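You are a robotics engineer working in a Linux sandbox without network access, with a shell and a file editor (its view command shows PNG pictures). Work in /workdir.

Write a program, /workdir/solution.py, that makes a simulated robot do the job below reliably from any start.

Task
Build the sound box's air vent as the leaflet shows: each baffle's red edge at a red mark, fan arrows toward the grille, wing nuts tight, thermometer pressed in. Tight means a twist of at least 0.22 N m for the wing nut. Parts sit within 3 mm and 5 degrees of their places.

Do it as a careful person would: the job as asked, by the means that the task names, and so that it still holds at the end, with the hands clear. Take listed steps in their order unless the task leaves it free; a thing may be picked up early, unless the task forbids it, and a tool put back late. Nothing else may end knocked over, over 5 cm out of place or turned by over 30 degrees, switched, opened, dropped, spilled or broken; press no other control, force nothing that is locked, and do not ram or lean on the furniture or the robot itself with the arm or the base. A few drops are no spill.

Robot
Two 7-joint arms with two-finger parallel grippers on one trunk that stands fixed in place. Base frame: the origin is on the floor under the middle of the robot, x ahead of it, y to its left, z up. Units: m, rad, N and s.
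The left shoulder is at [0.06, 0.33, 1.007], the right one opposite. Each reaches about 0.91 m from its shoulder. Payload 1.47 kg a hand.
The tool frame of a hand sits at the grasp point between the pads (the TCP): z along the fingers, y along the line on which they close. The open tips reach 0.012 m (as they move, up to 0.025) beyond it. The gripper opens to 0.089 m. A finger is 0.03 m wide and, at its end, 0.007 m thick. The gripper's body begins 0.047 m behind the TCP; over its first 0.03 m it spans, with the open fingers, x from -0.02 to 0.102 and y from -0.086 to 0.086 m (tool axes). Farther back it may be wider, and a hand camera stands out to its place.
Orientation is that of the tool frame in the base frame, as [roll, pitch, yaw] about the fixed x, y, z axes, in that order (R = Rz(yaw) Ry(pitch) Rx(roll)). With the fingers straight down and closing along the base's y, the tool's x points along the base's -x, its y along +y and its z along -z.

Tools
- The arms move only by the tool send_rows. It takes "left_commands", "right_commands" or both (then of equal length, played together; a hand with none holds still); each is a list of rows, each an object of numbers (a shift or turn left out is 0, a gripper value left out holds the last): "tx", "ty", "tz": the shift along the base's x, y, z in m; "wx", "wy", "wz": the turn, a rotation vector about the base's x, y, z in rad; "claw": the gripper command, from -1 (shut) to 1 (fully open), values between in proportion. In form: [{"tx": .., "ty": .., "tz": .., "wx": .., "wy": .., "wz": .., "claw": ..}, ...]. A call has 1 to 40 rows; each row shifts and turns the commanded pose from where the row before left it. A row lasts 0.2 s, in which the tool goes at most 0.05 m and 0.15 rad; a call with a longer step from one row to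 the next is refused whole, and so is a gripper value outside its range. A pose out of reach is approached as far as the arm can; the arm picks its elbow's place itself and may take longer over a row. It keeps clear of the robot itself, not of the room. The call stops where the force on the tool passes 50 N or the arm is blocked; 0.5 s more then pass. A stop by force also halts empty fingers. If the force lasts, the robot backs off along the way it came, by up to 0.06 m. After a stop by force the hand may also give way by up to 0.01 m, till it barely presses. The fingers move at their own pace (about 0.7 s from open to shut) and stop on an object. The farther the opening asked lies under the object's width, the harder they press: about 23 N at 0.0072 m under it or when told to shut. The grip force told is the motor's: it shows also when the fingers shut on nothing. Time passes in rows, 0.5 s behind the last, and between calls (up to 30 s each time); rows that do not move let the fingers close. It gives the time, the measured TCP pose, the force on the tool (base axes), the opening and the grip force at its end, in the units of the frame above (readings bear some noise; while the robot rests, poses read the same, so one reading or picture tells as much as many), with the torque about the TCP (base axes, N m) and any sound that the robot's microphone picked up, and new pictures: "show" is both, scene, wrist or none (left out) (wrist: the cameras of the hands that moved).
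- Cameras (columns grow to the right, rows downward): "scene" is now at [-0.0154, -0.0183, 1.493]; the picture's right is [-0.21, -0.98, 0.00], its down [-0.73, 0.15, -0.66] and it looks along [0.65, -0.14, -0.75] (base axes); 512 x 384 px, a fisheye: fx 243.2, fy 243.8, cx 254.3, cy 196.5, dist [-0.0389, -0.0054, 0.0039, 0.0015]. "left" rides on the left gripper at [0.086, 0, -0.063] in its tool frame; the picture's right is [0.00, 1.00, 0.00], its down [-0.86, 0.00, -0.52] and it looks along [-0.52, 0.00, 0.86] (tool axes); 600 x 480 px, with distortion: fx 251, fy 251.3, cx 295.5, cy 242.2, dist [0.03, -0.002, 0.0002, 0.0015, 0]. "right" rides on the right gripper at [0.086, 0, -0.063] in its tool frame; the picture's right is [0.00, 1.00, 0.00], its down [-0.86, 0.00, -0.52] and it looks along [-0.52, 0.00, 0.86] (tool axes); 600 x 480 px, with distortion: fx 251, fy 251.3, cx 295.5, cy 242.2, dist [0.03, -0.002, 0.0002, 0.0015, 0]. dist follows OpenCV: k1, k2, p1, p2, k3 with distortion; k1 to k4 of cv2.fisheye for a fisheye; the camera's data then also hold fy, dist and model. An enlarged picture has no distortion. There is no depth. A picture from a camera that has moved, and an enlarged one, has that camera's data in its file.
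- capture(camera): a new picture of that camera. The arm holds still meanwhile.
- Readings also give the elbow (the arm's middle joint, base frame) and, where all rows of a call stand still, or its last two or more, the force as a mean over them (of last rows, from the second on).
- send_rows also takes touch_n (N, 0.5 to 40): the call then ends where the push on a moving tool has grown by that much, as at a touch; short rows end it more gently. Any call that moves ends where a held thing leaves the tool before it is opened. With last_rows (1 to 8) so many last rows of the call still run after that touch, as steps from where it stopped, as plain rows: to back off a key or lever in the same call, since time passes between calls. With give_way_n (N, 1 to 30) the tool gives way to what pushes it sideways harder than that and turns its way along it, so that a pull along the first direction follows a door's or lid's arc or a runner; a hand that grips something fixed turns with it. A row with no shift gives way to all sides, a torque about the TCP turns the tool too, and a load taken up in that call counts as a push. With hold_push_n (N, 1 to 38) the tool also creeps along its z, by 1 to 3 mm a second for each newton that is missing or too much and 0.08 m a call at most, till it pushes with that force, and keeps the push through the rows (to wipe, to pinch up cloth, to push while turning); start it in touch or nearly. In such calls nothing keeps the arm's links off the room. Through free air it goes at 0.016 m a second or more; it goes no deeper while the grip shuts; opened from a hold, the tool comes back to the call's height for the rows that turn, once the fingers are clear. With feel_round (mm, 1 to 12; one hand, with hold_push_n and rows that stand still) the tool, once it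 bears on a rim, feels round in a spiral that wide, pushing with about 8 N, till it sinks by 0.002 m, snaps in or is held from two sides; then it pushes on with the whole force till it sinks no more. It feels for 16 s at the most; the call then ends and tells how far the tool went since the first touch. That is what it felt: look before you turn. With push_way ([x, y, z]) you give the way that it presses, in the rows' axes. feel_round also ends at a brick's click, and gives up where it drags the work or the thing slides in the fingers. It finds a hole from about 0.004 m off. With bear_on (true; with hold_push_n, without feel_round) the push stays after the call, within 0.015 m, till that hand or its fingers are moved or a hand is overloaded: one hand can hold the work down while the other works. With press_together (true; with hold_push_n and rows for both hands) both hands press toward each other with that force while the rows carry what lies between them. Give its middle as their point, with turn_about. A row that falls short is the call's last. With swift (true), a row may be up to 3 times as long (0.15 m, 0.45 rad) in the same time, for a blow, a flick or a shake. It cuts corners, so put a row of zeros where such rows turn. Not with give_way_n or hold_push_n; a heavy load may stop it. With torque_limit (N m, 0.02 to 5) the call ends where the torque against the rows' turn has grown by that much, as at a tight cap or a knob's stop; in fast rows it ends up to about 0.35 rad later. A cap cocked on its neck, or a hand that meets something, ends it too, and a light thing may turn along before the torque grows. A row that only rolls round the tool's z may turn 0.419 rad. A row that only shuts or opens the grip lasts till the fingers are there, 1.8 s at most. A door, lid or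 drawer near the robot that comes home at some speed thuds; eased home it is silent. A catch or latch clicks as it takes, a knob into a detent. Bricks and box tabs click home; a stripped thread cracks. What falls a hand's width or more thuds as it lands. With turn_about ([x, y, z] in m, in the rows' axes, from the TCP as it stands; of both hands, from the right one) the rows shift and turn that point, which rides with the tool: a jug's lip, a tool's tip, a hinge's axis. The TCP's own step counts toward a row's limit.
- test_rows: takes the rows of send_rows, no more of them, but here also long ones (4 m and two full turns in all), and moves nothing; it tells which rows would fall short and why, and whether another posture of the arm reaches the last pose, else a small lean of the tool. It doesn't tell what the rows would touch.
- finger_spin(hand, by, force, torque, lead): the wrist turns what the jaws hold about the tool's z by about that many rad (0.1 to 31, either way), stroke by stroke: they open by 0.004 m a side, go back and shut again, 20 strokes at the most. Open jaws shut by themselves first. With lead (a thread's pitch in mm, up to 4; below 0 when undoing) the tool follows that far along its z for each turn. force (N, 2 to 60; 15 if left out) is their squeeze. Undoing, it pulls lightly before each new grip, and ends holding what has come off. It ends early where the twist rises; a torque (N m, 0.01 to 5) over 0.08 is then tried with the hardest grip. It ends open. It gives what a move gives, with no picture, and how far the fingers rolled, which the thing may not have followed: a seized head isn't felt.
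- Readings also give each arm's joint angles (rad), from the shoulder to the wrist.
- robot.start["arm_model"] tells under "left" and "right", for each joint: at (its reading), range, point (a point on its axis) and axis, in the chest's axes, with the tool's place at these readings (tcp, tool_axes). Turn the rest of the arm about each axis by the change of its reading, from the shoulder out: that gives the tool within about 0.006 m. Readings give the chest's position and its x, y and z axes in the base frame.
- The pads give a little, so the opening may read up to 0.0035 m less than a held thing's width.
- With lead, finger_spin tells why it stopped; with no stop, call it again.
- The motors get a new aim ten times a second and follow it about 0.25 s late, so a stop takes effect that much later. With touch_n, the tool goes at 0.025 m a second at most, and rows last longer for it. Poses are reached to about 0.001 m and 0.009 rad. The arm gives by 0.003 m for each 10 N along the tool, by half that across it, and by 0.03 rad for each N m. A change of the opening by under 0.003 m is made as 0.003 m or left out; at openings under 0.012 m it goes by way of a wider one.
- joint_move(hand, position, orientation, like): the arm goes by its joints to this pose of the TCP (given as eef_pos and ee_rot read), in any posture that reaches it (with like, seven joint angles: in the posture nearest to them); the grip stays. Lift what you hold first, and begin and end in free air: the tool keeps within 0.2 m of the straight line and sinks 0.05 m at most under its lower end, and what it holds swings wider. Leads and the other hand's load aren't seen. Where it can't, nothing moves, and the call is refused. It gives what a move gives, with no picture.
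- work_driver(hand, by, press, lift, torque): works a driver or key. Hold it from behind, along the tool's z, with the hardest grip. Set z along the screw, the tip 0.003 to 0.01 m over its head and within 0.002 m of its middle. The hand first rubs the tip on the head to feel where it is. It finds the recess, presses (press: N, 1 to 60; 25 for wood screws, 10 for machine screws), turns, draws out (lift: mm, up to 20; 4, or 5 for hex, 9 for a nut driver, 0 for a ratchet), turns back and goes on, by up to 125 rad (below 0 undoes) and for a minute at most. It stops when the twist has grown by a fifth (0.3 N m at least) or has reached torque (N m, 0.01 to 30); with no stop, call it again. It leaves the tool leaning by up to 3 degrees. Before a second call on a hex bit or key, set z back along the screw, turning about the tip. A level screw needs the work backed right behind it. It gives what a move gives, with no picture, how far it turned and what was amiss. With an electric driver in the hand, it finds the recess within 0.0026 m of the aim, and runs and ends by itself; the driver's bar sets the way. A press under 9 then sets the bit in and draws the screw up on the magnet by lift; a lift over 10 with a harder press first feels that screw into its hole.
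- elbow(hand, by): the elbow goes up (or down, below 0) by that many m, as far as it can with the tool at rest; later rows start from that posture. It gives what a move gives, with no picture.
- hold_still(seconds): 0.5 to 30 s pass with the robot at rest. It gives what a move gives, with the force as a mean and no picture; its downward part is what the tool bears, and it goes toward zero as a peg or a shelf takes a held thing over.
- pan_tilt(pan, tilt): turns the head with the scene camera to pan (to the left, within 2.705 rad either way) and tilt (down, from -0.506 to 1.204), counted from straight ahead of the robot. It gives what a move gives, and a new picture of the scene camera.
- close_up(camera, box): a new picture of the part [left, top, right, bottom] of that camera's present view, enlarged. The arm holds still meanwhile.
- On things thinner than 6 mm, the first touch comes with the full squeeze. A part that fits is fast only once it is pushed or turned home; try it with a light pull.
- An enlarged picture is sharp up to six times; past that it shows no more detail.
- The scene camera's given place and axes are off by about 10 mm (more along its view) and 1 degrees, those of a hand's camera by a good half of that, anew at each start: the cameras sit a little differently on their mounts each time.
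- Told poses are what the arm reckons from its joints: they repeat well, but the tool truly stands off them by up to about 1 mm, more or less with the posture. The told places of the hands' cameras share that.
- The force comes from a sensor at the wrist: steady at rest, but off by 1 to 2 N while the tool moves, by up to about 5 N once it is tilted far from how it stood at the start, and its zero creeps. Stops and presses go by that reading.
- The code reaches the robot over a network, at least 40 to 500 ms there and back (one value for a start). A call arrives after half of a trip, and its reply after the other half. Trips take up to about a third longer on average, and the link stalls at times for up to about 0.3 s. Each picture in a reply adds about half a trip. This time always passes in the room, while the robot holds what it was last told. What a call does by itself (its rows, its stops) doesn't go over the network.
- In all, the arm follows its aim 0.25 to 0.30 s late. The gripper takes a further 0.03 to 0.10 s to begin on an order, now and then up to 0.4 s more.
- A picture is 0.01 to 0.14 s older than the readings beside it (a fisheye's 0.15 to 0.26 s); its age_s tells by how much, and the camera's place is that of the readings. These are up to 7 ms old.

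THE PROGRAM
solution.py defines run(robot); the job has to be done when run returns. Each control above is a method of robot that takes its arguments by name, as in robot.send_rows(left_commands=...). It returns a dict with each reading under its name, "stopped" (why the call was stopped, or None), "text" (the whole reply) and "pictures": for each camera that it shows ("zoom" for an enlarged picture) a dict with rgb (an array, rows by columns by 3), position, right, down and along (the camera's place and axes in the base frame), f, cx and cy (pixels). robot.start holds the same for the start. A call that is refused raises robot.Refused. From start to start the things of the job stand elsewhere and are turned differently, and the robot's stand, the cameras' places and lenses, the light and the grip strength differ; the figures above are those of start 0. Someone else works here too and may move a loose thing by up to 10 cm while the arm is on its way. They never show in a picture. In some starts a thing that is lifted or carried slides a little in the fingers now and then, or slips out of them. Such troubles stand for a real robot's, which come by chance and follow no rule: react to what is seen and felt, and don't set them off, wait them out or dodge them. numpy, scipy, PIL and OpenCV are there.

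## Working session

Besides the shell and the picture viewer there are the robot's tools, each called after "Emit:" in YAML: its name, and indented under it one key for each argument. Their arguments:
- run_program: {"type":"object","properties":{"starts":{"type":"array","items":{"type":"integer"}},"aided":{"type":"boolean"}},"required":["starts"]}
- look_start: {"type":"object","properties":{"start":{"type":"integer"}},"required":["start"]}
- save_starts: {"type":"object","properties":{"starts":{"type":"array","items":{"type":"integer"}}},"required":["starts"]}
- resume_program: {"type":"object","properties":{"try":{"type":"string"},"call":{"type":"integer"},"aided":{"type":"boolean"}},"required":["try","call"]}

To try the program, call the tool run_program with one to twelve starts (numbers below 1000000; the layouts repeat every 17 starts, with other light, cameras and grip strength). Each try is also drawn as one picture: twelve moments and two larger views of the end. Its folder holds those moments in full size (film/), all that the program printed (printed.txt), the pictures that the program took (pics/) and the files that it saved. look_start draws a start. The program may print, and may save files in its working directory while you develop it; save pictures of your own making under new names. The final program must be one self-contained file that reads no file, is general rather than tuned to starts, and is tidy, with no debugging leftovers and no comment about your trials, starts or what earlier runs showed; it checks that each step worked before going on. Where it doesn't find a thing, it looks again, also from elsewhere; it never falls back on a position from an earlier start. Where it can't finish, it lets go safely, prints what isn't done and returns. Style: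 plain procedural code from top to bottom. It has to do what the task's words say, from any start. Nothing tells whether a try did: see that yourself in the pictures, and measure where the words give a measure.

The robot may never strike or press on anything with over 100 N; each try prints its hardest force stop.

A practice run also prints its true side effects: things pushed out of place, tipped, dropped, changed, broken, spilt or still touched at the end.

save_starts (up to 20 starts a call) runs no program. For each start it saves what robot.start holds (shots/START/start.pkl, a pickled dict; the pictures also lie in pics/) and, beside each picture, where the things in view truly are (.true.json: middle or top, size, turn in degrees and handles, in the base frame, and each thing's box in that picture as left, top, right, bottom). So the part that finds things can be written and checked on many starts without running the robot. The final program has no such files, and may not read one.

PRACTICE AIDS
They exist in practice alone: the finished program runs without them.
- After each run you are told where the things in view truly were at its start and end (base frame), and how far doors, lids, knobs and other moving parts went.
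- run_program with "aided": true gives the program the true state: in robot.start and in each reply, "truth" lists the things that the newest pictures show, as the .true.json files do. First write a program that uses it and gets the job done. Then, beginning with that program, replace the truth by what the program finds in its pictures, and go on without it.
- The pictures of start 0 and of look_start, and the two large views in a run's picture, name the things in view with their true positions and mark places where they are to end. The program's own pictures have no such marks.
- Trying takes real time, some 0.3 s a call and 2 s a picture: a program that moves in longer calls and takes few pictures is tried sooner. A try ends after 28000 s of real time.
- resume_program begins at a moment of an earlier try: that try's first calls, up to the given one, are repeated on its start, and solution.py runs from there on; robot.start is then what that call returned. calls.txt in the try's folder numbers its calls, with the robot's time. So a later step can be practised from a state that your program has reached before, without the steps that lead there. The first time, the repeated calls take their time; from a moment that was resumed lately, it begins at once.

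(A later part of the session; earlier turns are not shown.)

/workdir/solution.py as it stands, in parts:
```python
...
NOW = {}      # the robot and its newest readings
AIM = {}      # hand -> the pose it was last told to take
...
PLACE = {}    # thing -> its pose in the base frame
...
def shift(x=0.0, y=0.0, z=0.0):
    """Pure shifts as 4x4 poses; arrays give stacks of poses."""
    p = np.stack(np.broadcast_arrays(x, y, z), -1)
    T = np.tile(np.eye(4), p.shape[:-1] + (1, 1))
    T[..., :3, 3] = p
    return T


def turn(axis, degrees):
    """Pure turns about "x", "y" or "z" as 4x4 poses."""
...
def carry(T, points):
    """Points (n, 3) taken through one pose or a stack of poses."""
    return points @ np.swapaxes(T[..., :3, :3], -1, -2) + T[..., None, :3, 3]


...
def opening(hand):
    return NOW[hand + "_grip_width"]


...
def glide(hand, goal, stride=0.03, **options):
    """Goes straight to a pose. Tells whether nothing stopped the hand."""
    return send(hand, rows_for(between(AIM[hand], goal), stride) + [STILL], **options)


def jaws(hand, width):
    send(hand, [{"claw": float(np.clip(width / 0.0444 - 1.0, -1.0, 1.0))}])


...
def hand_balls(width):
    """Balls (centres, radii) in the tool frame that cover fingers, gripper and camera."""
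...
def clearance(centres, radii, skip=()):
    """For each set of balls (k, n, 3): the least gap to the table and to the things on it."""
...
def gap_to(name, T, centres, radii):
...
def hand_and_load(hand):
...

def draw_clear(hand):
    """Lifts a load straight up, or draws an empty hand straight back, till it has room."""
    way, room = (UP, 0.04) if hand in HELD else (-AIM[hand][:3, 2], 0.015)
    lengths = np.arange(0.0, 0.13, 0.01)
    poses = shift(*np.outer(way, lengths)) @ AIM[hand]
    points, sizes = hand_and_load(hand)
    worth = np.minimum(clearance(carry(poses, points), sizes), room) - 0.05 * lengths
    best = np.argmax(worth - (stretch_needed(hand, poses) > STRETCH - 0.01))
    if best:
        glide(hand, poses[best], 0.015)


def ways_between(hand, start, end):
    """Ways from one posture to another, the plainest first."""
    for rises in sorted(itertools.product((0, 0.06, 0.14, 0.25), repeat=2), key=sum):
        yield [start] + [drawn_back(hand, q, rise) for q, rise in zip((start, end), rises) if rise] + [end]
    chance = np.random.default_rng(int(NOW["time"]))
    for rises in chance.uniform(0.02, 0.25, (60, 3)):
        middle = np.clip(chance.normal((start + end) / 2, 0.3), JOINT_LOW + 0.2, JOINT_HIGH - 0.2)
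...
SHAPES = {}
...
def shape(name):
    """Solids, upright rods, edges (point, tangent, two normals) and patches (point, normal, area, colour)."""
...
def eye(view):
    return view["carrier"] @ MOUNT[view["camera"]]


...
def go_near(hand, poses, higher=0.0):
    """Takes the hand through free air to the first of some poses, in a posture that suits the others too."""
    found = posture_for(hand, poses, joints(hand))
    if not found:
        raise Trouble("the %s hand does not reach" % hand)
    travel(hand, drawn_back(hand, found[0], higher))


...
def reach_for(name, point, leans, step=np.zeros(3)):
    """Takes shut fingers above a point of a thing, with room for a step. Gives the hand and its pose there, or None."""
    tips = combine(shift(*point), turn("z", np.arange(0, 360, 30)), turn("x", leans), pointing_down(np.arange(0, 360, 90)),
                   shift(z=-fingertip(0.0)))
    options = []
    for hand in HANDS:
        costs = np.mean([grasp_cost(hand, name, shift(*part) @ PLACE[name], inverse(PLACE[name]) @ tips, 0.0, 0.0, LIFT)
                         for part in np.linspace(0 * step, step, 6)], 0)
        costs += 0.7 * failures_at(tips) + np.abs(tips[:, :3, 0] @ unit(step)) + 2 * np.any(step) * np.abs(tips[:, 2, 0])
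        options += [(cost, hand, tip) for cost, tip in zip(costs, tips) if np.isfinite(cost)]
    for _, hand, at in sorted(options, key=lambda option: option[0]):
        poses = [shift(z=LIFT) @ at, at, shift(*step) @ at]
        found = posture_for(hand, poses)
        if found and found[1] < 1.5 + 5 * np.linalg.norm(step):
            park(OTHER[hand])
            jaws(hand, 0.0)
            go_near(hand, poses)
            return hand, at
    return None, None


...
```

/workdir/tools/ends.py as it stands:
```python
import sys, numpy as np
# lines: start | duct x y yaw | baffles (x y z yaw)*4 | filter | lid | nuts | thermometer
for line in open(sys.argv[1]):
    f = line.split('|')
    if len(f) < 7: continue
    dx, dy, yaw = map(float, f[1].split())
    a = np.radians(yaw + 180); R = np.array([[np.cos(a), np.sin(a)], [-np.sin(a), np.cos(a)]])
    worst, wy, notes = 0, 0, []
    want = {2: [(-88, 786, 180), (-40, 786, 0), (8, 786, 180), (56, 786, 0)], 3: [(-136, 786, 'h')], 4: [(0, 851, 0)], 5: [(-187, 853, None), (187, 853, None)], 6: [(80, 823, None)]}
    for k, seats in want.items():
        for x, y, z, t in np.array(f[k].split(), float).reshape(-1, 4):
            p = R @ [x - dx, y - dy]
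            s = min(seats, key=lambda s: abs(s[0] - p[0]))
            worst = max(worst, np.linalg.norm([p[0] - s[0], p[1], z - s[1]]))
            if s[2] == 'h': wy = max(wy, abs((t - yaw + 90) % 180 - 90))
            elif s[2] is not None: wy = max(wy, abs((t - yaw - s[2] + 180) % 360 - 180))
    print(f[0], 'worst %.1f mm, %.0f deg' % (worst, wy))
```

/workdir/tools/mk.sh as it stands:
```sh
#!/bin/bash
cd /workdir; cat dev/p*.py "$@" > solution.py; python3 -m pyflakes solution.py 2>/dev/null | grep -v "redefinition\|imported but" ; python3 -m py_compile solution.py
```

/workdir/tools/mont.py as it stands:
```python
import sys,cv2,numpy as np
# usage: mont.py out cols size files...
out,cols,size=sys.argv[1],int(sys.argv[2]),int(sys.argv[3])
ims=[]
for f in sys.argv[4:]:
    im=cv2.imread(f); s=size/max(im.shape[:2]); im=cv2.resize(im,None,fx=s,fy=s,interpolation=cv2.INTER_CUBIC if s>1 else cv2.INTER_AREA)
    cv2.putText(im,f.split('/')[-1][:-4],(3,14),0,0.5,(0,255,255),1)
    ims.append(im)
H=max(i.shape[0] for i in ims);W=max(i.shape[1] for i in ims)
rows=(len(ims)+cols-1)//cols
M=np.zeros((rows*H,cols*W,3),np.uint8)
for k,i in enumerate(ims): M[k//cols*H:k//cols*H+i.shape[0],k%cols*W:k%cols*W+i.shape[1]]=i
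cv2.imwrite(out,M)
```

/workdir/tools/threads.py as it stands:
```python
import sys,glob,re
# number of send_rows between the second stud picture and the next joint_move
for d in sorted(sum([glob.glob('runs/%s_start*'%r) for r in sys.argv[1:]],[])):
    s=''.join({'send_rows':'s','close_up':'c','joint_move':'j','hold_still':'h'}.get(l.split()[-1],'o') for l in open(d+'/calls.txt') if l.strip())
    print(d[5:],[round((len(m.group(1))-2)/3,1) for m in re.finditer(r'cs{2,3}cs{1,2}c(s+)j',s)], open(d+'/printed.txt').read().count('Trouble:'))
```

```bash
cd /workdir && python3 - <<'EOF'
import glob
def sub(old,new):
    hits=[f for f in sorted(glob.glob('dev/p*.py')) if old in open(f).read()]
    assert len(hits)==1 and open(hits[0]).read().count(old)==1,(old,hits)
    s=open(hits[0]).read(); open(hits[0],'w').write(s.replace(old,new))
sub('''def draw_clear(hand):
    """Lifts a load straight up, or draws an empty hand straight back, till it has room."""''',
'''def draw_clear(hand, widths=()):
    """Lifts a load straight up, or draws an empty hand straight back, till it has room, also at other openings."""''')
sub('''    points, sizes = hand_and_load(hand)
    worth = np.minimum(clearance(carry(poses, points), sizes), room) - 0.05 * lengths''',
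'''    points, sizes = map(np.concatenate, zip(hand_and_load(hand), *map(hand_balls, widths)))
    worth = np.minimum(clearance(carry(poses, points), sizes), room) - 0.05 * lengths''')
sub('''        glide(hand, poses[best], 0.015)

''','''        glide(hand, poses[best], 0.015)


def ready_jaws(hand, width):
    """Sets an empty hand's opening at a place where its fingers catch nothing on their way."""
    draw_clear(hand, np.linspace(opening(hand), width, 4))
    jaws(hand, width)

''')
sub('''    draw_clear(hand)
    jaws(hand, plan["width"] + plan["room"])
    go_near''','''    ready_jaws(hand, plan["width"] + plan["room"])
    go_near''')
sub('''            jaws(hand, 0.0)
            go_near(hand, poses)''','''            ready_jaws(hand, 0.0)
            go_near(hand, poses)''')
EOF
tools/mk.sh; diff sol_046.py solution.py; grep -n " jaws(" solution.py
python3 - <<'EOF'
import sys; sys.path.insert(0,'/workdir')
import solution as S, numpy as np
from scipy.spatial.transform import Rotation
T=np.eye(4); T[:3,:3]=Rotation.from_euler('xyz',[-3.123,-1.054,1.955]).as_matrix(); T[:3,3]=[0.6049,-0.0812,0.902]
S.SHAPES['duct']=S.shape('closed duct')
S.PLACE['duct']=S.shift(0.581,-0.095,0.73)@S.turn('z',93.0)
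S.PLACE['thermometer']=S.PLACE['duct']@S.shift(0.08,0,0.127)
T=T@S.shift(z=0.030)
for w in (0.052,0.04,0.03,0.02,0.0):
    p,r=S.hand_balls(w); print('opening %.0f: gap to closed duct %.1f mm, to thermometer %.1f mm'%(w*1e3,*[1e3*S.gap_to(n,S.PLACE[n],S.carry(T[None],p),r)[0] for n in('duct','thermometer')]))
S.AIM['right']=T; S.NOW['right_grip_width']=0.052
moves=[]
S.glide=lambda h,g,*a,**k: moves.append(g); S.jaws=lambda h,w: print('jaws',w)
S.ready_jaws('right',0.0)
print('drawn back %.0f mm'%(1e3*np.linalg.norm(moves[0][:3,3]-T[:3,3])))
for w in (0.052,0.03,0.0):
    p,r=S.hand_balls(w); print('then, opening %.0f: gap %.1f mm'%(w*1e3,1e3*S.clearance(S.carry(moves[0][None],p),r)[0]))
EOF
```

```text
396,397c396,397
< def draw_clear(hand):
<     """Lifts a load straight up, or draws an empty hand straight back, till it has room."""
---
> def draw_clear(hand, widths=()):
>     """Lifts a load straight up, or draws an empty hand straight back, till it has room, also at other openings."""
401c401
<     points, sizes = hand_and_load(hand)
---
>     points, sizes = map(np.concatenate, zip(hand_and_load(hand), *map(hand_balls, widths)))
407a408,413
> def ready_jaws(hand, width):
>     """Sets an empty hand's opening at a place where its fingers catch nothing on their way."""
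>     draw_clear(hand, np.linspace(opening(hand), width, 4))
>     jaws(hand, width)
> 
> 
1619,1620c1625
<     draw_clear(hand)
<     jaws(hand, plan["width"] + plan["room"])
---
>     ready_jaws(hand, plan["width"] + plan["room"])
1801c1806
<             jaws(hand, 0.0)
---
>             ready_jaws(hand, 0.0)
170:def jaws(hand, width):
411:    jaws(hand, width)
453:        jaws(hand, 0.089)
1264:            jaws(hand, 0.089)
1612:        jaws(hand, plan["width"] + plan["room"])
1646:    jaws(hand, plan["width"] + 10 * MM)
1727:    jaws(taker["hand"], taker["width"] + taker["room"])
1984:            jaws(hand, 0.048)
1986:            jaws(hand, 0.0)
2039:    jaws(hand, 0.089)
opening 52: gap to closed duct 2.6 mm, to thermometer 15.5 mm
opening 40: gap to closed duct -0.6 mm, to thermometer 9.6 mm
opening 30: gap to closed duct -0.5 mm, to thermometer 5.5 mm
opening 20: gap to closed duct 0.7 mm, to thermometer 3.3 mm
opening 0: gap to closed duct 3.2 mm, to thermometer 6.9 mm
jaws 0.0
drawn back 40 mm
then, opening 52: gap 16.3 mm
then, opening 30: gap 15.1 mm
then, opening 0: gap 18.4 mm
```

Emit:
run_program:
  starts: [137,140,141,142,143,144,145,146,147,148,149]
  aided: false

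```text
start 137: the program ran to its end; ended at 1075 s after 549 calls; force stops 0; side effects: none; picture: runs/051_start137/film.png
truly, at the start (base frame, m): plywood duct middle [0.581, -0.095, 0.79], turned -87.0 degrees; green grille middle [0.408, -0.412, 0.781], turned -89.0 degrees; fan middle [0.357, -0.592, 0.776], turned 136.0 degrees; baffle board middle [0.447, 0.319, 0.781], turned -78.0 degrees; baffle board middle [0.458, 0.271, 0.781], turned -78.0 degrees; baffle board middle [0.468, 0.222, 0.781], turned -78.0 degrees; baffle board middle [0.479, 0.173, 0.781], turned -78.0 degrees; dust filter middle [0.407, -0.352, 0.781], turned -89.0 degrees; duct lid middle [0.352, -0.094, 0.746], turned -91.0 degrees; wing nut middle [0.624, -0.345, 0.799], turned 8.0 degrees; wing nut middle [0.631, -0.399, 0.799], turned 8.0 degrees; dial thermometer middle [0.525, -0.541, 0.742], turned 26.0 degrees; baffle holder middle [0.463, 0.246, 0.741], turned -78.0 degrees; fan holder middle [0.408, -0.417, 0.741], turned -89.0 degrees; wing nut holder middle [0.632, -0.404, 0.762], turned -82.0 degrees
truly, at the end (base frame, m): plywood duct middle [0.581, -0.094, 0.79], turned -87.0 degrees; baffle board middle [0.578, -0.039, 0.786], turned -87.0 degrees; baffle board middle [0.584, -0.134, 0.786], turned -87.0 degrees; baffle board middle [0.581, -0.086, 0.786], turned 93.0 degrees; baffle board middle [0.587, -0.182, 0.786], turned 93.0 degrees; dust filter middle [0.589, -0.23, 0.786], turned -87.0 degrees; duct lid middle [0.581, -0.095, 0.851], turned -87.0 degrees; wing nut middle [0.591, -0.281, 0.853], turned 8.0 degrees; wing nut middle [0.572, 0.092, 0.853], turned -179.0 degrees; dial thermometer middle [0.577, -0.015, 0.823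], turned 45.0 degrees; fan holder middle [0.408, -0.417, 0.741], turned -89.0 degrees
The air vent is built.

start 140: the program ran to its end; ended at 1190 s after 573 calls; force stops 0; side effects: none; picture: runs/051_start140/film.png
truly, at the start (base frame, m): plywood duct middle [0.599, 0.008, 0.79], turned -93.0 degrees; green grille middle [0.53, -0.33, 0.781], turned -90.0 degrees; fan middle [0.506, -0.53, 0.776], turned -11.0 degrees; baffle board middle [0.579, 0.445, 0.781], turned -61.0 degrees; baffle board middle [0.603, 0.401, 0.781], turned -61.0 degrees; baffle board middle [0.628, 0.357, 0.781], turned -61.0 degrees; baffle board middle [0.652, 0.313, 0.781], turned -61.0 degrees; dust filter middle [0.53, -0.27, 0.781], turned -90.0 degrees; duct lid middle [0.452, 0.003, 0.746], turned -91.0 degrees; wing nut middle [0.641, -0.266, 0.799], turned 1.0 degrees; wing nut middle [0.641, -0.321, 0.799], turned 1.0 degrees; dial thermometer middle [0.784, -0.374, 0.742], turned 119.0 degrees; fan holder middle [0.53, -0.335, 0.741], turned -90.0 degrees; wing nut holder middle [0.642, -0.326, 0.762], turned -89.0 degrees; leaflet middle [0.862, -0.08, 0.863], turned -107.0 degrees; baffle holder middle [0.616, 0.379, 0.741], turned -61.0 degrees
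truly, at the end (base frame, m): plywood duct middle [0.6, 0.008, 0.79], turned -93.0 degrees; baffle board middle [0.603, 0.064, 0.786], turned -93.0 degrees; baffle board middle [0.598, -0.031, 0.786], turned -93.0 degrees; baffle board middle [0.601, 0.016, 0.786], turned 87.0 degrees; baffle board middle [0.595, -0.08, 0.786], turned 87.0 degrees; dust filter middle [0.592, -0.128, 0.786], turned -93.0 degrees; duct lid middle [0.6, 0.007, 0.851], turned -93.0 degrees; wing nut middle [0.59, -0.178, 0.853], turned 72.0 degrees; wing nut middle [0.609, 0.195, 0.853], turned 45.0 degrees; dial thermometer middle [0.604, 0.087, 0.823], turned 62.0 degrees
The air vent is built.

start 141: the program ran to its end; ended at 1196 s after 567 calls; force stops 0; side effects: none; picture: runs/051_start141/film.png
truly, at the start (base frame, m): plywood duct middle [0.699, -0.002, 0.79], turned -79.0 degrees; green grille middle [0.574, -0.333, 0.781], turned -93.0 degrees; fan middle [0.641, -0.465, 0.776], turned -102.0 degrees; baffle board middle [0.664, 0.45, 0.781], turned -105.0 degrees; baffle board middle [0.651, 0.402, 0.781], turned -105.0 degrees; baffle board middle [0.638, 0.354, 0.781], turned -105.0 degrees; baffle board middle [0.624, 0.306, 0.781], turned -105.0 degrees; dust filter middle [0.578, -0.273, 0.781], turned -93.0 degrees; duct lid middle [0.493, -0.02, 0.746], turned -88.0 degrees; wing nut middle [0.716, -0.255, 0.799], turned -3.0 degrees; wing nut middle [0.713, -0.31, 0.799], turned -3.0 degrees; dial thermometer middle [0.886, -0.356, 0.742], turned -79.0 degrees; fan holder middle [0.574, -0.338, 0.741], turned -93.0 degrees; wing nut holder middle [0.713, -0.315, 0.762], turned -93.0 degrees
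truly, at the end (base frame, m): plywood duct middle [0.683, -0.002, 0.79], turned -81.0 degrees; baffle board middle [0.689, -0.042, 0.786], turned -81.0 degrees; baffle board middle [0.681, 0.006, 0.786], turned 99.0 degrees; baffle board middle [0.674, 0.053, 0.786], turned -81.0 degrees; baffle board middle [0.695, -0.089, 0.786], turned 99.0 degrees; dust filter middle [0.703, -0.137, 0.786], turned -81.0 degrees; duct lid middle [0.683, -0.002, 0.851], turned -81.0 degrees; wing nut middle [0.654, 0.182, 0.853], turned -120.0 degrees; wing nut middle [0.711, -0.187, 0.853], turned 160.0 degrees; dial thermometer middle [0.67, 0.077, 0.823], turned 124.0 degrees
The air vent is built.

start 142: the program ran to its end; ended at 970 s after 553 calls; force stops 0; side effects: none; picture: runs/051_start142/film.png
truly, at the start (base frame, m): plywood duct middle [0.706, -0.009, 0.79], turned -74.0 degrees; green grille middle [0.544, -0.372, 0.781], turned -91.0 degrees; fan middle [0.667, -0.495, 0.776], turned -45.0 degrees; baffle board middle [0.506, 0.425, 0.781], turned -84.0 degrees; baffle board middle [0.512, 0.376, 0.781], turned -84.0 degrees; baffle board middle [0.517, 0.326, 0.781], turned -84.0 degrees; baffle board middle [0.523, 0.276, 0.781], turned -84.0 degrees; dust filter middle [0.546, -0.312, 0.781], turned -91.0 degrees; duct lid middle [0.496, -0.01, 0.746], turned -93.0 degrees; wing nut middle [0.703, -0.317, 0.799], turned -5.0 degrees; dial thermometer middle [0.835, -0.387, 0.742], turned -33.0 degrees; baffle holder middle [0.515, 0.351, 0.741], turned -84.0 degrees; fan holder middle [0.544, -0.377, 0.741], turned -91.0 degrees; wing nut holder middle [0.703, -0.322, 0.762], turned -95.0 degrees
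truly, at the end (base frame, m): plywood duct middle [0.688, -0.018, 0.79], turned -80.0 degrees; baffle board middle [0.686, -0.011, 0.786], turned 100.0 degrees; baffle board middle [0.704, -0.105, 0.786], turned 100.0 degrees; baffle board middle [0.695, -0.058, 0.786], turned -80.0 degrees; baffle board middle [0.679, 0.037, 0.786], turned -80.0 degrees; dust filter middle [0.712, -0.152, 0.786], turned -80.0 degrees; duct lid middle [0.687, -0.018, 0.851], turned -80.0 degrees; wing nut middle [0.655, 0.166, 0.853], turned -108.0 degrees; wing nut middle [0.721, -0.202, 0.853], turned 163.0 degrees; dial thermometer middle [0.673, 0.06, 0.823], turned 95.0 degrees
The air vent is built.

start 143: the program ran to its end; ended at 1021 s after 527 calls; force stops 0; side effects: none; picture: runs/051_start143/film.png
truly, at the start (base frame, m): plywood duct middle [0.62, -0.135, 0.79], turned -103.0 degrees; green grille middle [0.458, -0.48, 0.781], turned -82.0 degrees; fan middle [0.677, -0.651, 0.776], turned 8.0 degrees; baffle board middle [0.484, 0.282, 0.781], turned -59.0 degrees; baffle board middle [0.51, 0.239, 0.781], turned -59.0 degrees; baffle board middle [0.535, 0.196, 0.781], turned -59.0 degrees; baffle board middle [0.561, 0.153, 0.781], turned -59.0 degrees; dust filter middle [0.45, -0.421, 0.781], turned -82.0 degrees; duct lid middle [0.444, -0.117, 0.746], turned -91.0 degrees; wing nut middle [0.588, -0.41, 0.799], turned 6.0 degrees; wing nut middle [0.594, -0.465, 0.799], turned 6.0 degrees; dial thermometer middle [0.6, -0.525, 0.773], turned -84.0 degrees; baffle holder middle [0.522, 0.217, 0.741], turned -59.0 degrees; fan holder middle [0.459, -0.485, 0.741], turned -82.0 degrees; wing nut holder middle [0.595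, -0.47, 0.762], turned -84.0 degrees
truly, at the end (base frame, m): plywood duct middle [0.621, -0.135, 0.79], turned -103.0 degrees; baffle board middle [0.634, -0.081, 0.786], turned -103.0 degrees; baffle board middle [0.612, -0.174, 0.786], turned -103.0 degrees; baffle board middle [0.623, -0.127, 0.786], turned 77.0 degrees; baffle board middle [0.601, -0.221, 0.786], turned 77.0 degrees; dust filter middle [0.59, -0.268, 0.786], turned -103.0 degrees; duct lid middle [0.621, -0.136, 0.851], turned -103.0 degrees; wing nut middle [0.579, -0.318, 0.853], turned -133.0 degrees; wing nut middle [0.663, 0.047, 0.853], turned -163.0 degrees; dial thermometer middle [0.639, -0.058, 0.823], turned -89.0 degrees; fan holder middle [0.459, -0.485, 0.741], turned -82.0 degrees; wing nut holder middle [0.595, -0.47, 0.762], turned -84.0 degrees
The air vent is built.

start 144: the program ran to its end; ended at 1304 s after 650 calls; force stops 0; side effects: none; picture: runs/051_start144/film.png
truly, at the start (base frame, m): plywood duct middle [0.589, -0.161, 0.79], turned -94.0 degrees; green grille middle [0.438, -0.52, 0.781], turned -87.0 degrees; fan middle [0.604, -0.66, 0.776], turned -7.0 degrees; baffle board middle [0.581, 0.305, 0.781], turned -62.0 degrees; baffle board middle [0.605, 0.261, 0.781], turned -62.0 degrees; baffle board middle [0.628, 0.217, 0.781], turned -62.0 degrees; baffle board middle [0.652, 0.172, 0.781], turned -62.0 degrees; dust filter middle [0.435, -0.46, 0.781], turned -87.0 degrees; duct lid middle [0.418, -0.07, 0.746], turned -91.0 degrees; wing nut middle [0.61, -0.41, 0.799], turned 0.0 degrees; wing nut middle [0.61, -0.465, 0.799], turned 0.0 degrees; dial thermometer middle [0.817, -0.54, 0.742], turned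 134.0 degrees; wing nut holder middle [0.61, -0.47, 0.762], turned -90.0 degrees; fan holder middle [0.439, -0.525, 0.741], turned -87.0 degrees; leaflet middle [0.809, -0.127, 0.863], turned -94.0 degrees; baffle holder middle [0.617, 0.239, 0.741], turned -62.0 degrees
truly, at the end (base frame, m): plywood duct middle [0.59, -0.161, 0.79], turned -94.0 degrees; baffle board middle [0.595, -0.105, 0.786], turned -94.0 degrees; baffle board middle [0.59, -0.153, 0.786], turned 86.0 degrees; baffle board middle [0.587, -0.201, 0.786], turned -94.0 degrees; baffle board middle [0.583, -0.249, 0.786], turned 86.0 degrees; dust filter middle [0.581, -0.297, 0.786], turned -94.0 degrees; duct lid middle [0.59, -0.161, 0.851], turned -94.0 degrees; wing nut middle [0.577, -0.347, 0.853], turned 54.0 degrees; wing nut middle [0.603, 0.026, 0.853], turned 147.0 degrees; dial thermometer middle [0.596, -0.081, 0.823], turned 82.0 degrees; fan holder middle [0.439, -0.525, 0.741], turned -87.0 degrees
Trouble: the lid slipped out of the fingers
Trouble: the wing nut slipped out of the fingers
Trouble: the wing nut slipped out of the fingers
The air vent is built.

start 145: the program ran to its end; ended at 1064 s after 607 calls; force stops 0; side effects: none; picture: runs/051_start145/film.png
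truly, at the start (base frame, m): plywood duct middle [0.717, 0.014, 0.79], turned -87.0 degrees; green grille middle [0.632, -0.322, 0.781], turned -89.0 degrees; fan middle [0.53, -0.383, 0.776], turned 156.0 degrees; baffle board middle [0.731, 0.422, 0.781], turned -98.0 degrees; baffle board middle [0.723, 0.373, 0.781], turned -98.0 degrees; baffle board middle [0.716, 0.323, 0.781], turned -98.0 degrees; baffle board middle [0.709, 0.274, 0.781], turned -98.0 degrees; dust filter middle [0.631, -0.262, 0.781], turned -89.0 degrees; duct lid middle [0.549, 0.011, 0.746], turned -88.0 degrees; wing nut middle [0.751, -0.247, 0.799], turned -2.0 degrees; dial thermometer middle [0.714, -0.499, 0.742], turned 81.0 degrees
truly, at the end (base frame, m): plywood duct middle [0.707, 0.013, 0.79], turned -90.0 degrees; baffle board middle [0.708, 0.069, 0.786], turned -90.0 degrees; baffle board middle [0.708, -0.027, 0.786], turned -90.0 degrees; baffle board middle [0.708, 0.022, 0.786], turned 90.0 degrees; dust filter middle [0.709, -0.123, 0.786], turned -89.0 degrees; duct lid middle [0.708, 0.013, 0.851], turned -90.0 degrees; wing nut middle [0.706, 0.2, 0.853], turned -37.0 degrees; wing nut middle [0.709, -0.174, 0.853], turned 149.0 degrees; dial thermometer middle [0.707, 0.093, 0.823], turned 69.0 degrees
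The air vent is built.

start 146: the program ran to its end; ended at 962 s after 516 calls; force stops 0; side effects: none; picture: runs/051_start146/film.png
truly, at the start (base frame, m): plywood duct middle [0.557, -0.053, 0.79], turned -74.0 degrees; green grille middle [0.43, -0.38, 0.781], turned -90.0 degrees; fan middle [0.476, -0.555, 0.776], turned 12.0 degrees; baffle board middle [0.441, 0.402, 0.781], turned -84.0 degrees; baffle board middle [0.447, 0.352, 0.781], turned -84.0 degrees; baffle board middle [0.452, 0.302, 0.781], turned -84.0 degrees; baffle board middle [0.458, 0.253, 0.781], turned -84.0 degrees; dust filter middle [0.43, -0.32, 0.781], turned -90.0 degrees; duct lid middle [0.337, -0.01, 0.746], turned -91.0 degrees; wing nut middle [0.546, -0.336, 0.799], turned 0.0 degrees; wing nut middle [0.546, -0.391, 0.799], turned 0.0 degrees; dial thermometer middle [0.696, -0.439, 0.742], turned 155.0 degrees; baffle holder middle [0.45, 0.327, 0.741], turned -84.0 degrees; fan holder middle [0.43, -0.385, 0.741], turned -90.0 degrees; wing nut holder middle [0.546, -0.396, 0.762], turned -90.0 degrees; leaflet middle [0.785, -0.135, 0.863], turned -92.0 degrees
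truly, at the end (base frame, m): plywood duct middle [0.557, -0.054, 0.79], turned -75.0 degrees; baffle board middle [0.555, -0.047, 0.786], turned 105.0 degrees; baffle board middle [0.543, 0.0, 0.786], turned -75.0 degrees; baffle board middle [0.569, -0.093, 0.786], turned -75.0 degrees; baffle board middle [0.581, -0.138, 0.786], turned 105.0 degrees; dust filter middle [0.593, -0.185, 0.786], turned -75.0 degrees; duct lid middle [0.558, -0.054, 0.851], turned -75.0 degrees; wing nut middle [0.607, -0.234, 0.853], turned 173.0 degrees; wing nut middle [0.508, 0.126, 0.853], turned 136.0 degrees; dial thermometer middle [0.537, 0.023, 0.823], turned 72.0 degrees; fan holder middle [0.43, -0.385, 0.741], turned -90.0 degrees; wing nut holder middle [0.546, -0.396, 0.762], turned -90.0 degrees; baffle holder middle [0.45, 0.327, 0.741], turned -84.0 degrees
The air vent is built.

start 147: the program ran to its end; ended at 995 s after 536 calls; force stops 0; side effects: none; picture: runs/051_start147/film.png
truly, at the start (base frame, m): plywood duct middle [0.632, -0.06, 0.79], turned -78.0 degrees; green grille middle [0.53, -0.38, 0.781], turned -90.0 degrees; fan middle [0.528, -0.583, 0.776], turned -157.0 degrees; baffle board middle [0.483, 0.384, 0.781], turned -98.0 degrees; baffle board middle [0.476, 0.335, 0.781], turned -98.0 degrees; baffle board middle [0.469, 0.285, 0.781], turned -98.0 degrees; baffle board middle [0.462, 0.236, 0.781], turned -98.0 degrees; dust filter middle [0.53, -0.32, 0.781], turned -90.0 degrees; duct lid middle [0.454, -0.033, 0.746], turned -87.0 degrees; wing nut middle [0.643, -0.321, 0.799], turned 0.0 degrees; wing nut middle [0.643, -0.376, 0.799], turned 0.0 degrees; dial thermometer middle [0.746,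 -0.401, 0.742], turned 85.0 degrees; baffle holder middle [0.472, 0.31, 0.741], turned -98.0 degrees
truly, at the end (base frame, m): plywood duct middle [0.632, -0.06, 0.79], turned -78.0 degrees; baffle board middle [0.641, -0.1, 0.786], turned -78.0 degrees; baffle board middle [0.631, -0.053, 0.786], turned 102.0 degrees; baffle board middle [0.622, -0.006, 0.786], turned -78.0 degrees; baffle board middle [0.65, -0.147, 0.786], turned 102.0 degrees; dust filter middle [0.661, -0.193, 0.786], turned -78.0 degrees; duct lid middle [0.633, -0.061, 0.851], turned -78.0 degrees; wing nut middle [0.594, 0.123, 0.853], turned -170.0 degrees; wing nut middle [0.671, -0.243, 0.853], turned 79.0 degrees; dial thermometer middle [0.616, 0.018, 0.823], turned -62.0 degrees; fan holder middle [0.53, -0.385, 0.741], turned -90.0 degrees
The air vent is built.

start 148: the program ran to its end; ended at 1051 s after 558 calls; force stops 0; side effects: none; picture: runs/051_start148/film.png
truly, at the start (base frame, m): plywood duct middle [0.63, -0.056, 0.79], turned -92.0 degrees; green grille middle [0.546, -0.385, 0.781], turned -88.0 degrees; fan middle [0.43, -0.358, 0.776], turned -161.0 degrees; baffle board middle [0.571, 0.369, 0.781], turned -92.0 degrees; baffle board middle [0.569, 0.319, 0.781], turned -92.0 degrees; baffle board middle [0.567, 0.269, 0.781], turned -92.0 degrees; baffle board middle [0.565, 0.219, 0.781], turned -92.0 degrees; dust filter middle [0.544, -0.325, 0.781], turned -88.0 degrees; duct lid middle [0.484, -0.027, 0.746], turned -88.0 degrees; wing nut middle [0.667, -0.311, 0.799], turned 21.0 degrees; wing nut middle [0.687, -0.363, 0.799], turned 21.0 degrees; dial thermometer middle [0.73, -0.474, 0.742], turned 108.0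 degrees; baffle holder middle [0.568, 0.294, 0.741], turned -92.0 degrees; fan holder middle [0.546, -0.39, 0.741], turned -88.0 degrees; wing nut holder middle [0.689, -0.367, 0.762], turned -69.0 degrees
truly, at the end (base frame, m): plywood duct middle [0.632, -0.056, 0.79], turned -93.0 degrees; baffle board middle [0.633, -0.049, 0.786], turned 87.0 degrees; baffle board middle [0.628, -0.145, 0.786], turned 87.0 degrees; baffle board middle [0.635, -0.001, 0.786], turned -93.0 degrees; baffle board middle [0.63, -0.097, 0.786], turned -93.0 degrees; dust filter middle [0.626, -0.192, 0.786], turned -92.0 degrees; duct lid middle [0.632, -0.057, 0.851], turned -93.0 degrees; wing nut middle [0.623, -0.243, 0.853], turned -131.0 degrees; wing nut middle [0.64, 0.13, 0.853], turned 48.0 degrees; dial thermometer middle [0.636, 0.023, 0.823], turned 103.0 degrees
The air vent is built.

start 149: the program ran to its end; ended at 1006 s after 516 calls; force stops 0; side effects: none; picture: runs/051_start149/film.png
truly, at the start (base frame, m): plywood duct middle [0.634, -0.161, 0.79], turned -94.0 degrees; green grille middle [0.467, -0.491, 0.781], turned -85.0 degrees; fan middle [0.431, -0.614, 0.776], turned -94.0 degrees; baffle board middle [0.589, 0.283, 0.781], turned -70.0 degrees; baffle board middle [0.607, 0.236, 0.781], turned -70.0 degrees; baffle board middle [0.624, 0.189, 0.781], turned -70.0 degrees; baffle board middle [0.641, 0.142, 0.781], turned -70.0 degrees; dust filter middle [0.462, -0.431, 0.781], turned -85.0 degrees; duct lid middle [0.459, -0.149, 0.746], turned -87.0 degrees; wing nut middle [0.654, -0.411, 0.799], turned -1.0 degrees; dial thermometer middle [0.648, -0.586, 0.742], turned 117.0 degrees; baffle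 holder middle [0.615, 0.213, 0.741], turned -70.0 degrees; fan holder middle [0.468, -0.496, 0.741], turned -85.0 degrees
truly, at the end (base frame, m): plywood duct middle [0.635, -0.161, 0.79], turned -94.0 degrees; baffle board middle [0.639, -0.105, 0.786], turned -93.0 degrees; baffle board middle [0.636, -0.153, 0.786], turned 87.0 degrees; baffle board middle [0.634, -0.201, 0.786], turned -93.0 degrees; baffle board middle [0.63, -0.249, 0.786], turned 87.0 degrees; dust filter middle [0.627, -0.296, 0.786], turned -93.0 degrees; duct lid middle [0.635, -0.161, 0.851], turned -94.0 degrees; wing nut middle [0.647, 0.026, 0.853], turned 178.0 degrees; wing nut middle [0.624, -0.348, 0.853], turned 116.0 degrees; dial thermometer middle [0.64, -0.081, 0.823], turned 108.0 degrees; fan holder middle [0.468, -0.496, 0.741], turned -85.0 degrees
The air vent is built.
```

```bash
cd /workdir && cp solution.py sol_051.py && cmp solution.py runs/051_start149/solution.py && echo "file = tested file"; cat > /tmp/ends51.txt <<'EOF'
140|600 8 -93|603 64 786 -93 598 -31 786 -93 601 16 786 87 595 -80 786 87|592 -128 786 -93|600 7 851 -93|590 -178 853 0 609 195 853 0|604 87 823 0
141|683 -2 -81|689 -42 786 -81 681 6 786 99 674 53 786 -81 695 -89 786 99|703 -137 786 -81|683 -2 851 -81|654 182 853 0 711 -187 853 0|670 77 823 0
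142|688 -18 -80|686 -11 786 100 704 -105 786 100 695 -58 786 -80 679 37 786 -80|712 -152 786 -80|687 -18 851 -80|655 166 853 0 721 -202 853 0|673 60 823 0
143|621 -135 -103|634 -81 786 -103 612 -174 786 -103 623 -127 786 77 601 -221 786 77|590 -268 786 -103|621 -136 851 -103|579 -318 853 0 663 47 853 0|639 -58 823 0
144|590 -161 -94|595 -105 786 -94 590 -153 786 86 587 -201 786 -94 583 -249 786 86|581 -297 786 -94|590 -161 851 -94|577 -347 853 0 603 26 853 0|596 -81 823 0
145|707 13 -90|708 69 786 -90 708 -27 786 -90 708 22 786 90|709 -123 786 -89|708 13 851 -90|706 200 853 0 709 -174 853 0|707 93 823 0
146|557 -54 -75|555 -47 786 105 543 0 786 -75 569 -93 786 -75 581 -138 786 105|593 -185 786 -75|558 -54 851 -75|607 -234 853 0 508 126 853 0|537 23 823 0
147|632 -60 -78|641 -100 786 -78 631 -53 786 102 622 -6 786 -78 650 -147 786 102|661 -193 786 -78|633 -61 851 -78|594 123 853 0 671 -243 853 0|616 18 823 0
148|632 -56 -93|633 -49 786 87 628 -145 786 87 635 -1 786 -93 630 -97 786 -93|626 -192 786 -92|632 -57 851 -93|623 -243 853 0 640 130 853 0|636 23 823 0
149|635 -161 -94|639 -105 786 -93 636 -153 786 87 634 -201 786 -93 630 -249 786 87|627 -296 786 -93|635 -161 851 -94|647 26 853 0 624 -348 853 0|640 -81 823 0
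137|581 -94 -87|578 -39 786 -87 584 -134 786 -87 581 -86 786 93 587 -182 786 93|589 -230 786 -87|581 -95 851 -87|591 -281 853 0 572 92 853 0|577 -15 823 0
EOF
python3 tools/ends.py /tmp/ends51.txt; python3 tools/inside.py 051 /tmp/ends51.txt; python3 tools/threads.py 051
L=$(python3 - <<'EOF'
import json,glob
out=[]
for s in (141,142,145):
    a=[j[:-5]+'.png' for j in sorted(glob.glob(f'runs/051_start{s}/pics/*_zoom.json')) if json.load(open(j))['position'][2]>1.4 and int(j.split('/')[-1][:3])>85]
    out.append(a[0])
print(' '.join(out))
EOF
)
python3 tools/mont.py pics/m2.png 3 420 $L; grep -cE "open\(|pickle|truth|imwrite" solution.py
```

```text
file = tested file
140 worst 1.0 mm, 0 deg
141 worst 1.8 mm, 0 deg
142 worst 1.4 mm, 0 deg
143 worst 1.0 mm, 0 deg
144 worst 1.1 mm, 0 deg
145 worst 2.0 mm, 1 deg
146 worst 1.7 mm, 0 deg
147 worst 1.8 mm, 0 deg
148 worst 1.9 mm, 1 deg
149 worst 2.1 mm, 1 deg
137 worst 1.4 mm, 0 deg
051_start137 [5.0, 3.7] 0
051_start140 [2.7, 1.7] 0
051_start141 [2.7, 1.7] 0
051_start142 [1.7, 1.7] 0
051_start143 [1.7, 1.7] 0
051_start144 [2.7, 1.7] 3
051_start145 [1.7, 1.7] 0
051_start146 [1.7, 1.7] 0
051_start147 [1.7, 1.7] 0
051_start148 [1.7, 1.7] 0
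051_start149 [1.7, 1.7] 0
0
```

View /workdir/pics/m.png

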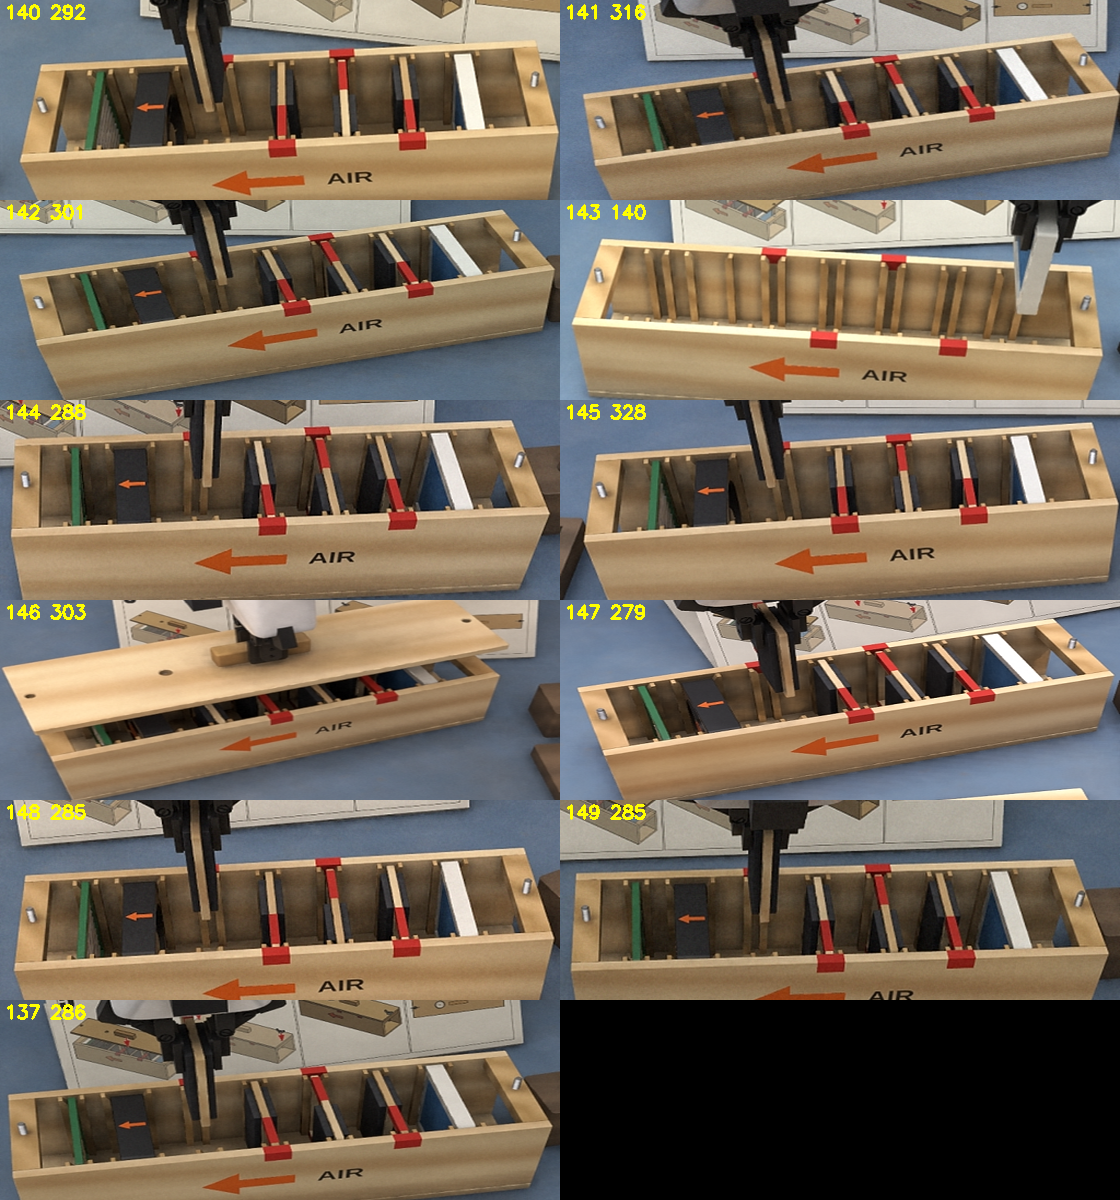

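View /workdir/pics/m2.png

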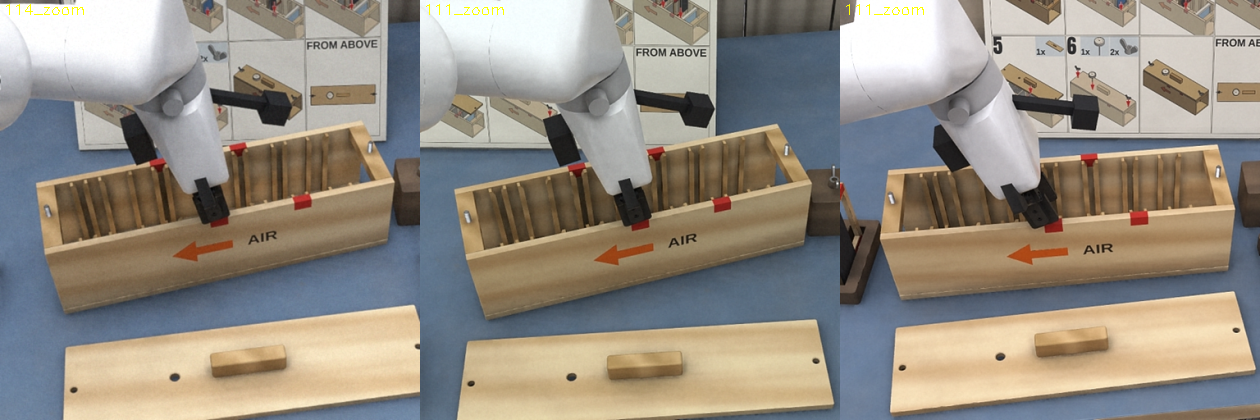

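```bash
cd /workdir && L=$(python3 - <<'EOF'
import json,glob,cv2
out=[]
for s in (143,146):
    a=[j[:-5]+'.png' for j in sorted(glob.glob(f'runs/051_start{s}/pics/*_zoom.json')) if json.load(open(j))['position'][2]>1.4 and 230<int(j.split('/')[-1][:3])<290]
    out.append(a[-1])
for f in sorted(glob.glob('runs/051_start144/pics/*_scene.png'))[3:7]:
    o='/tmp/144_'+f.split('/')[-1]; cv2.imwrite(o,cv2.imread(f)[90:310,110:410]); out.append(o)
print(' '.join(out))
EOF
); echo $L; python3 tools/mont.py pics/m2.png 3 520 $L
```

```text
runs/051_start143/pics/275_zoom.png runs/051_start146/pics/276_zoom.png /tmp/144_330_scene.png /tmp/144_369_scene.png /tmp/144_405_scene.png
```

View /workdir/pics/m2.png

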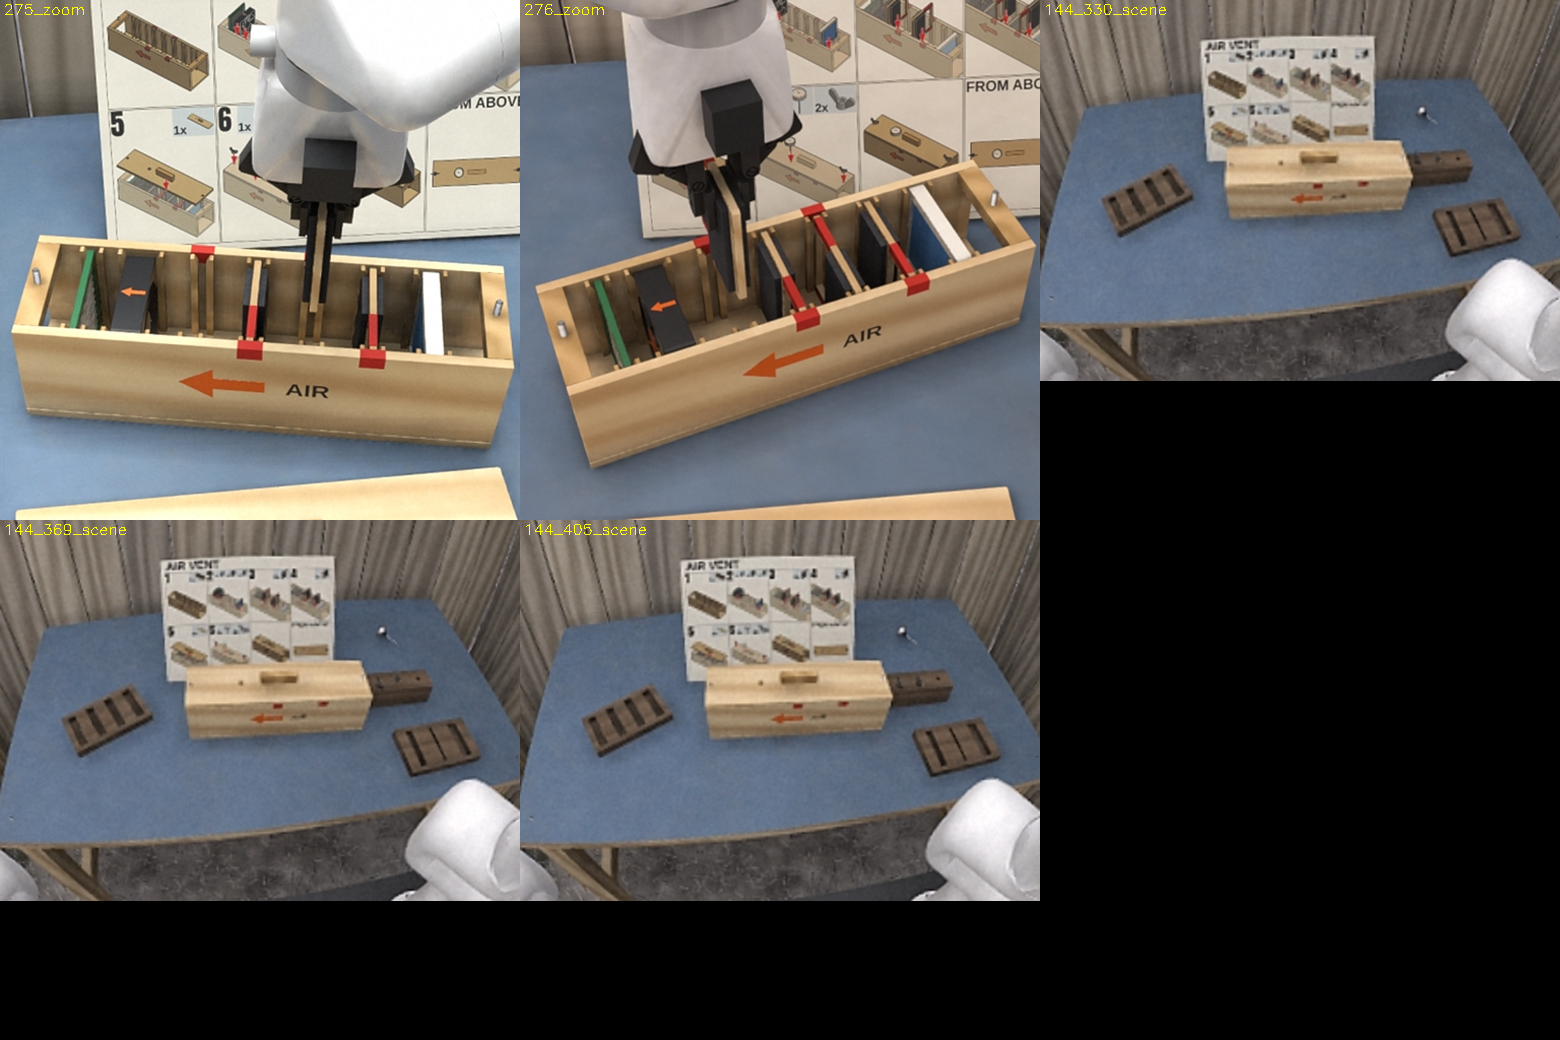

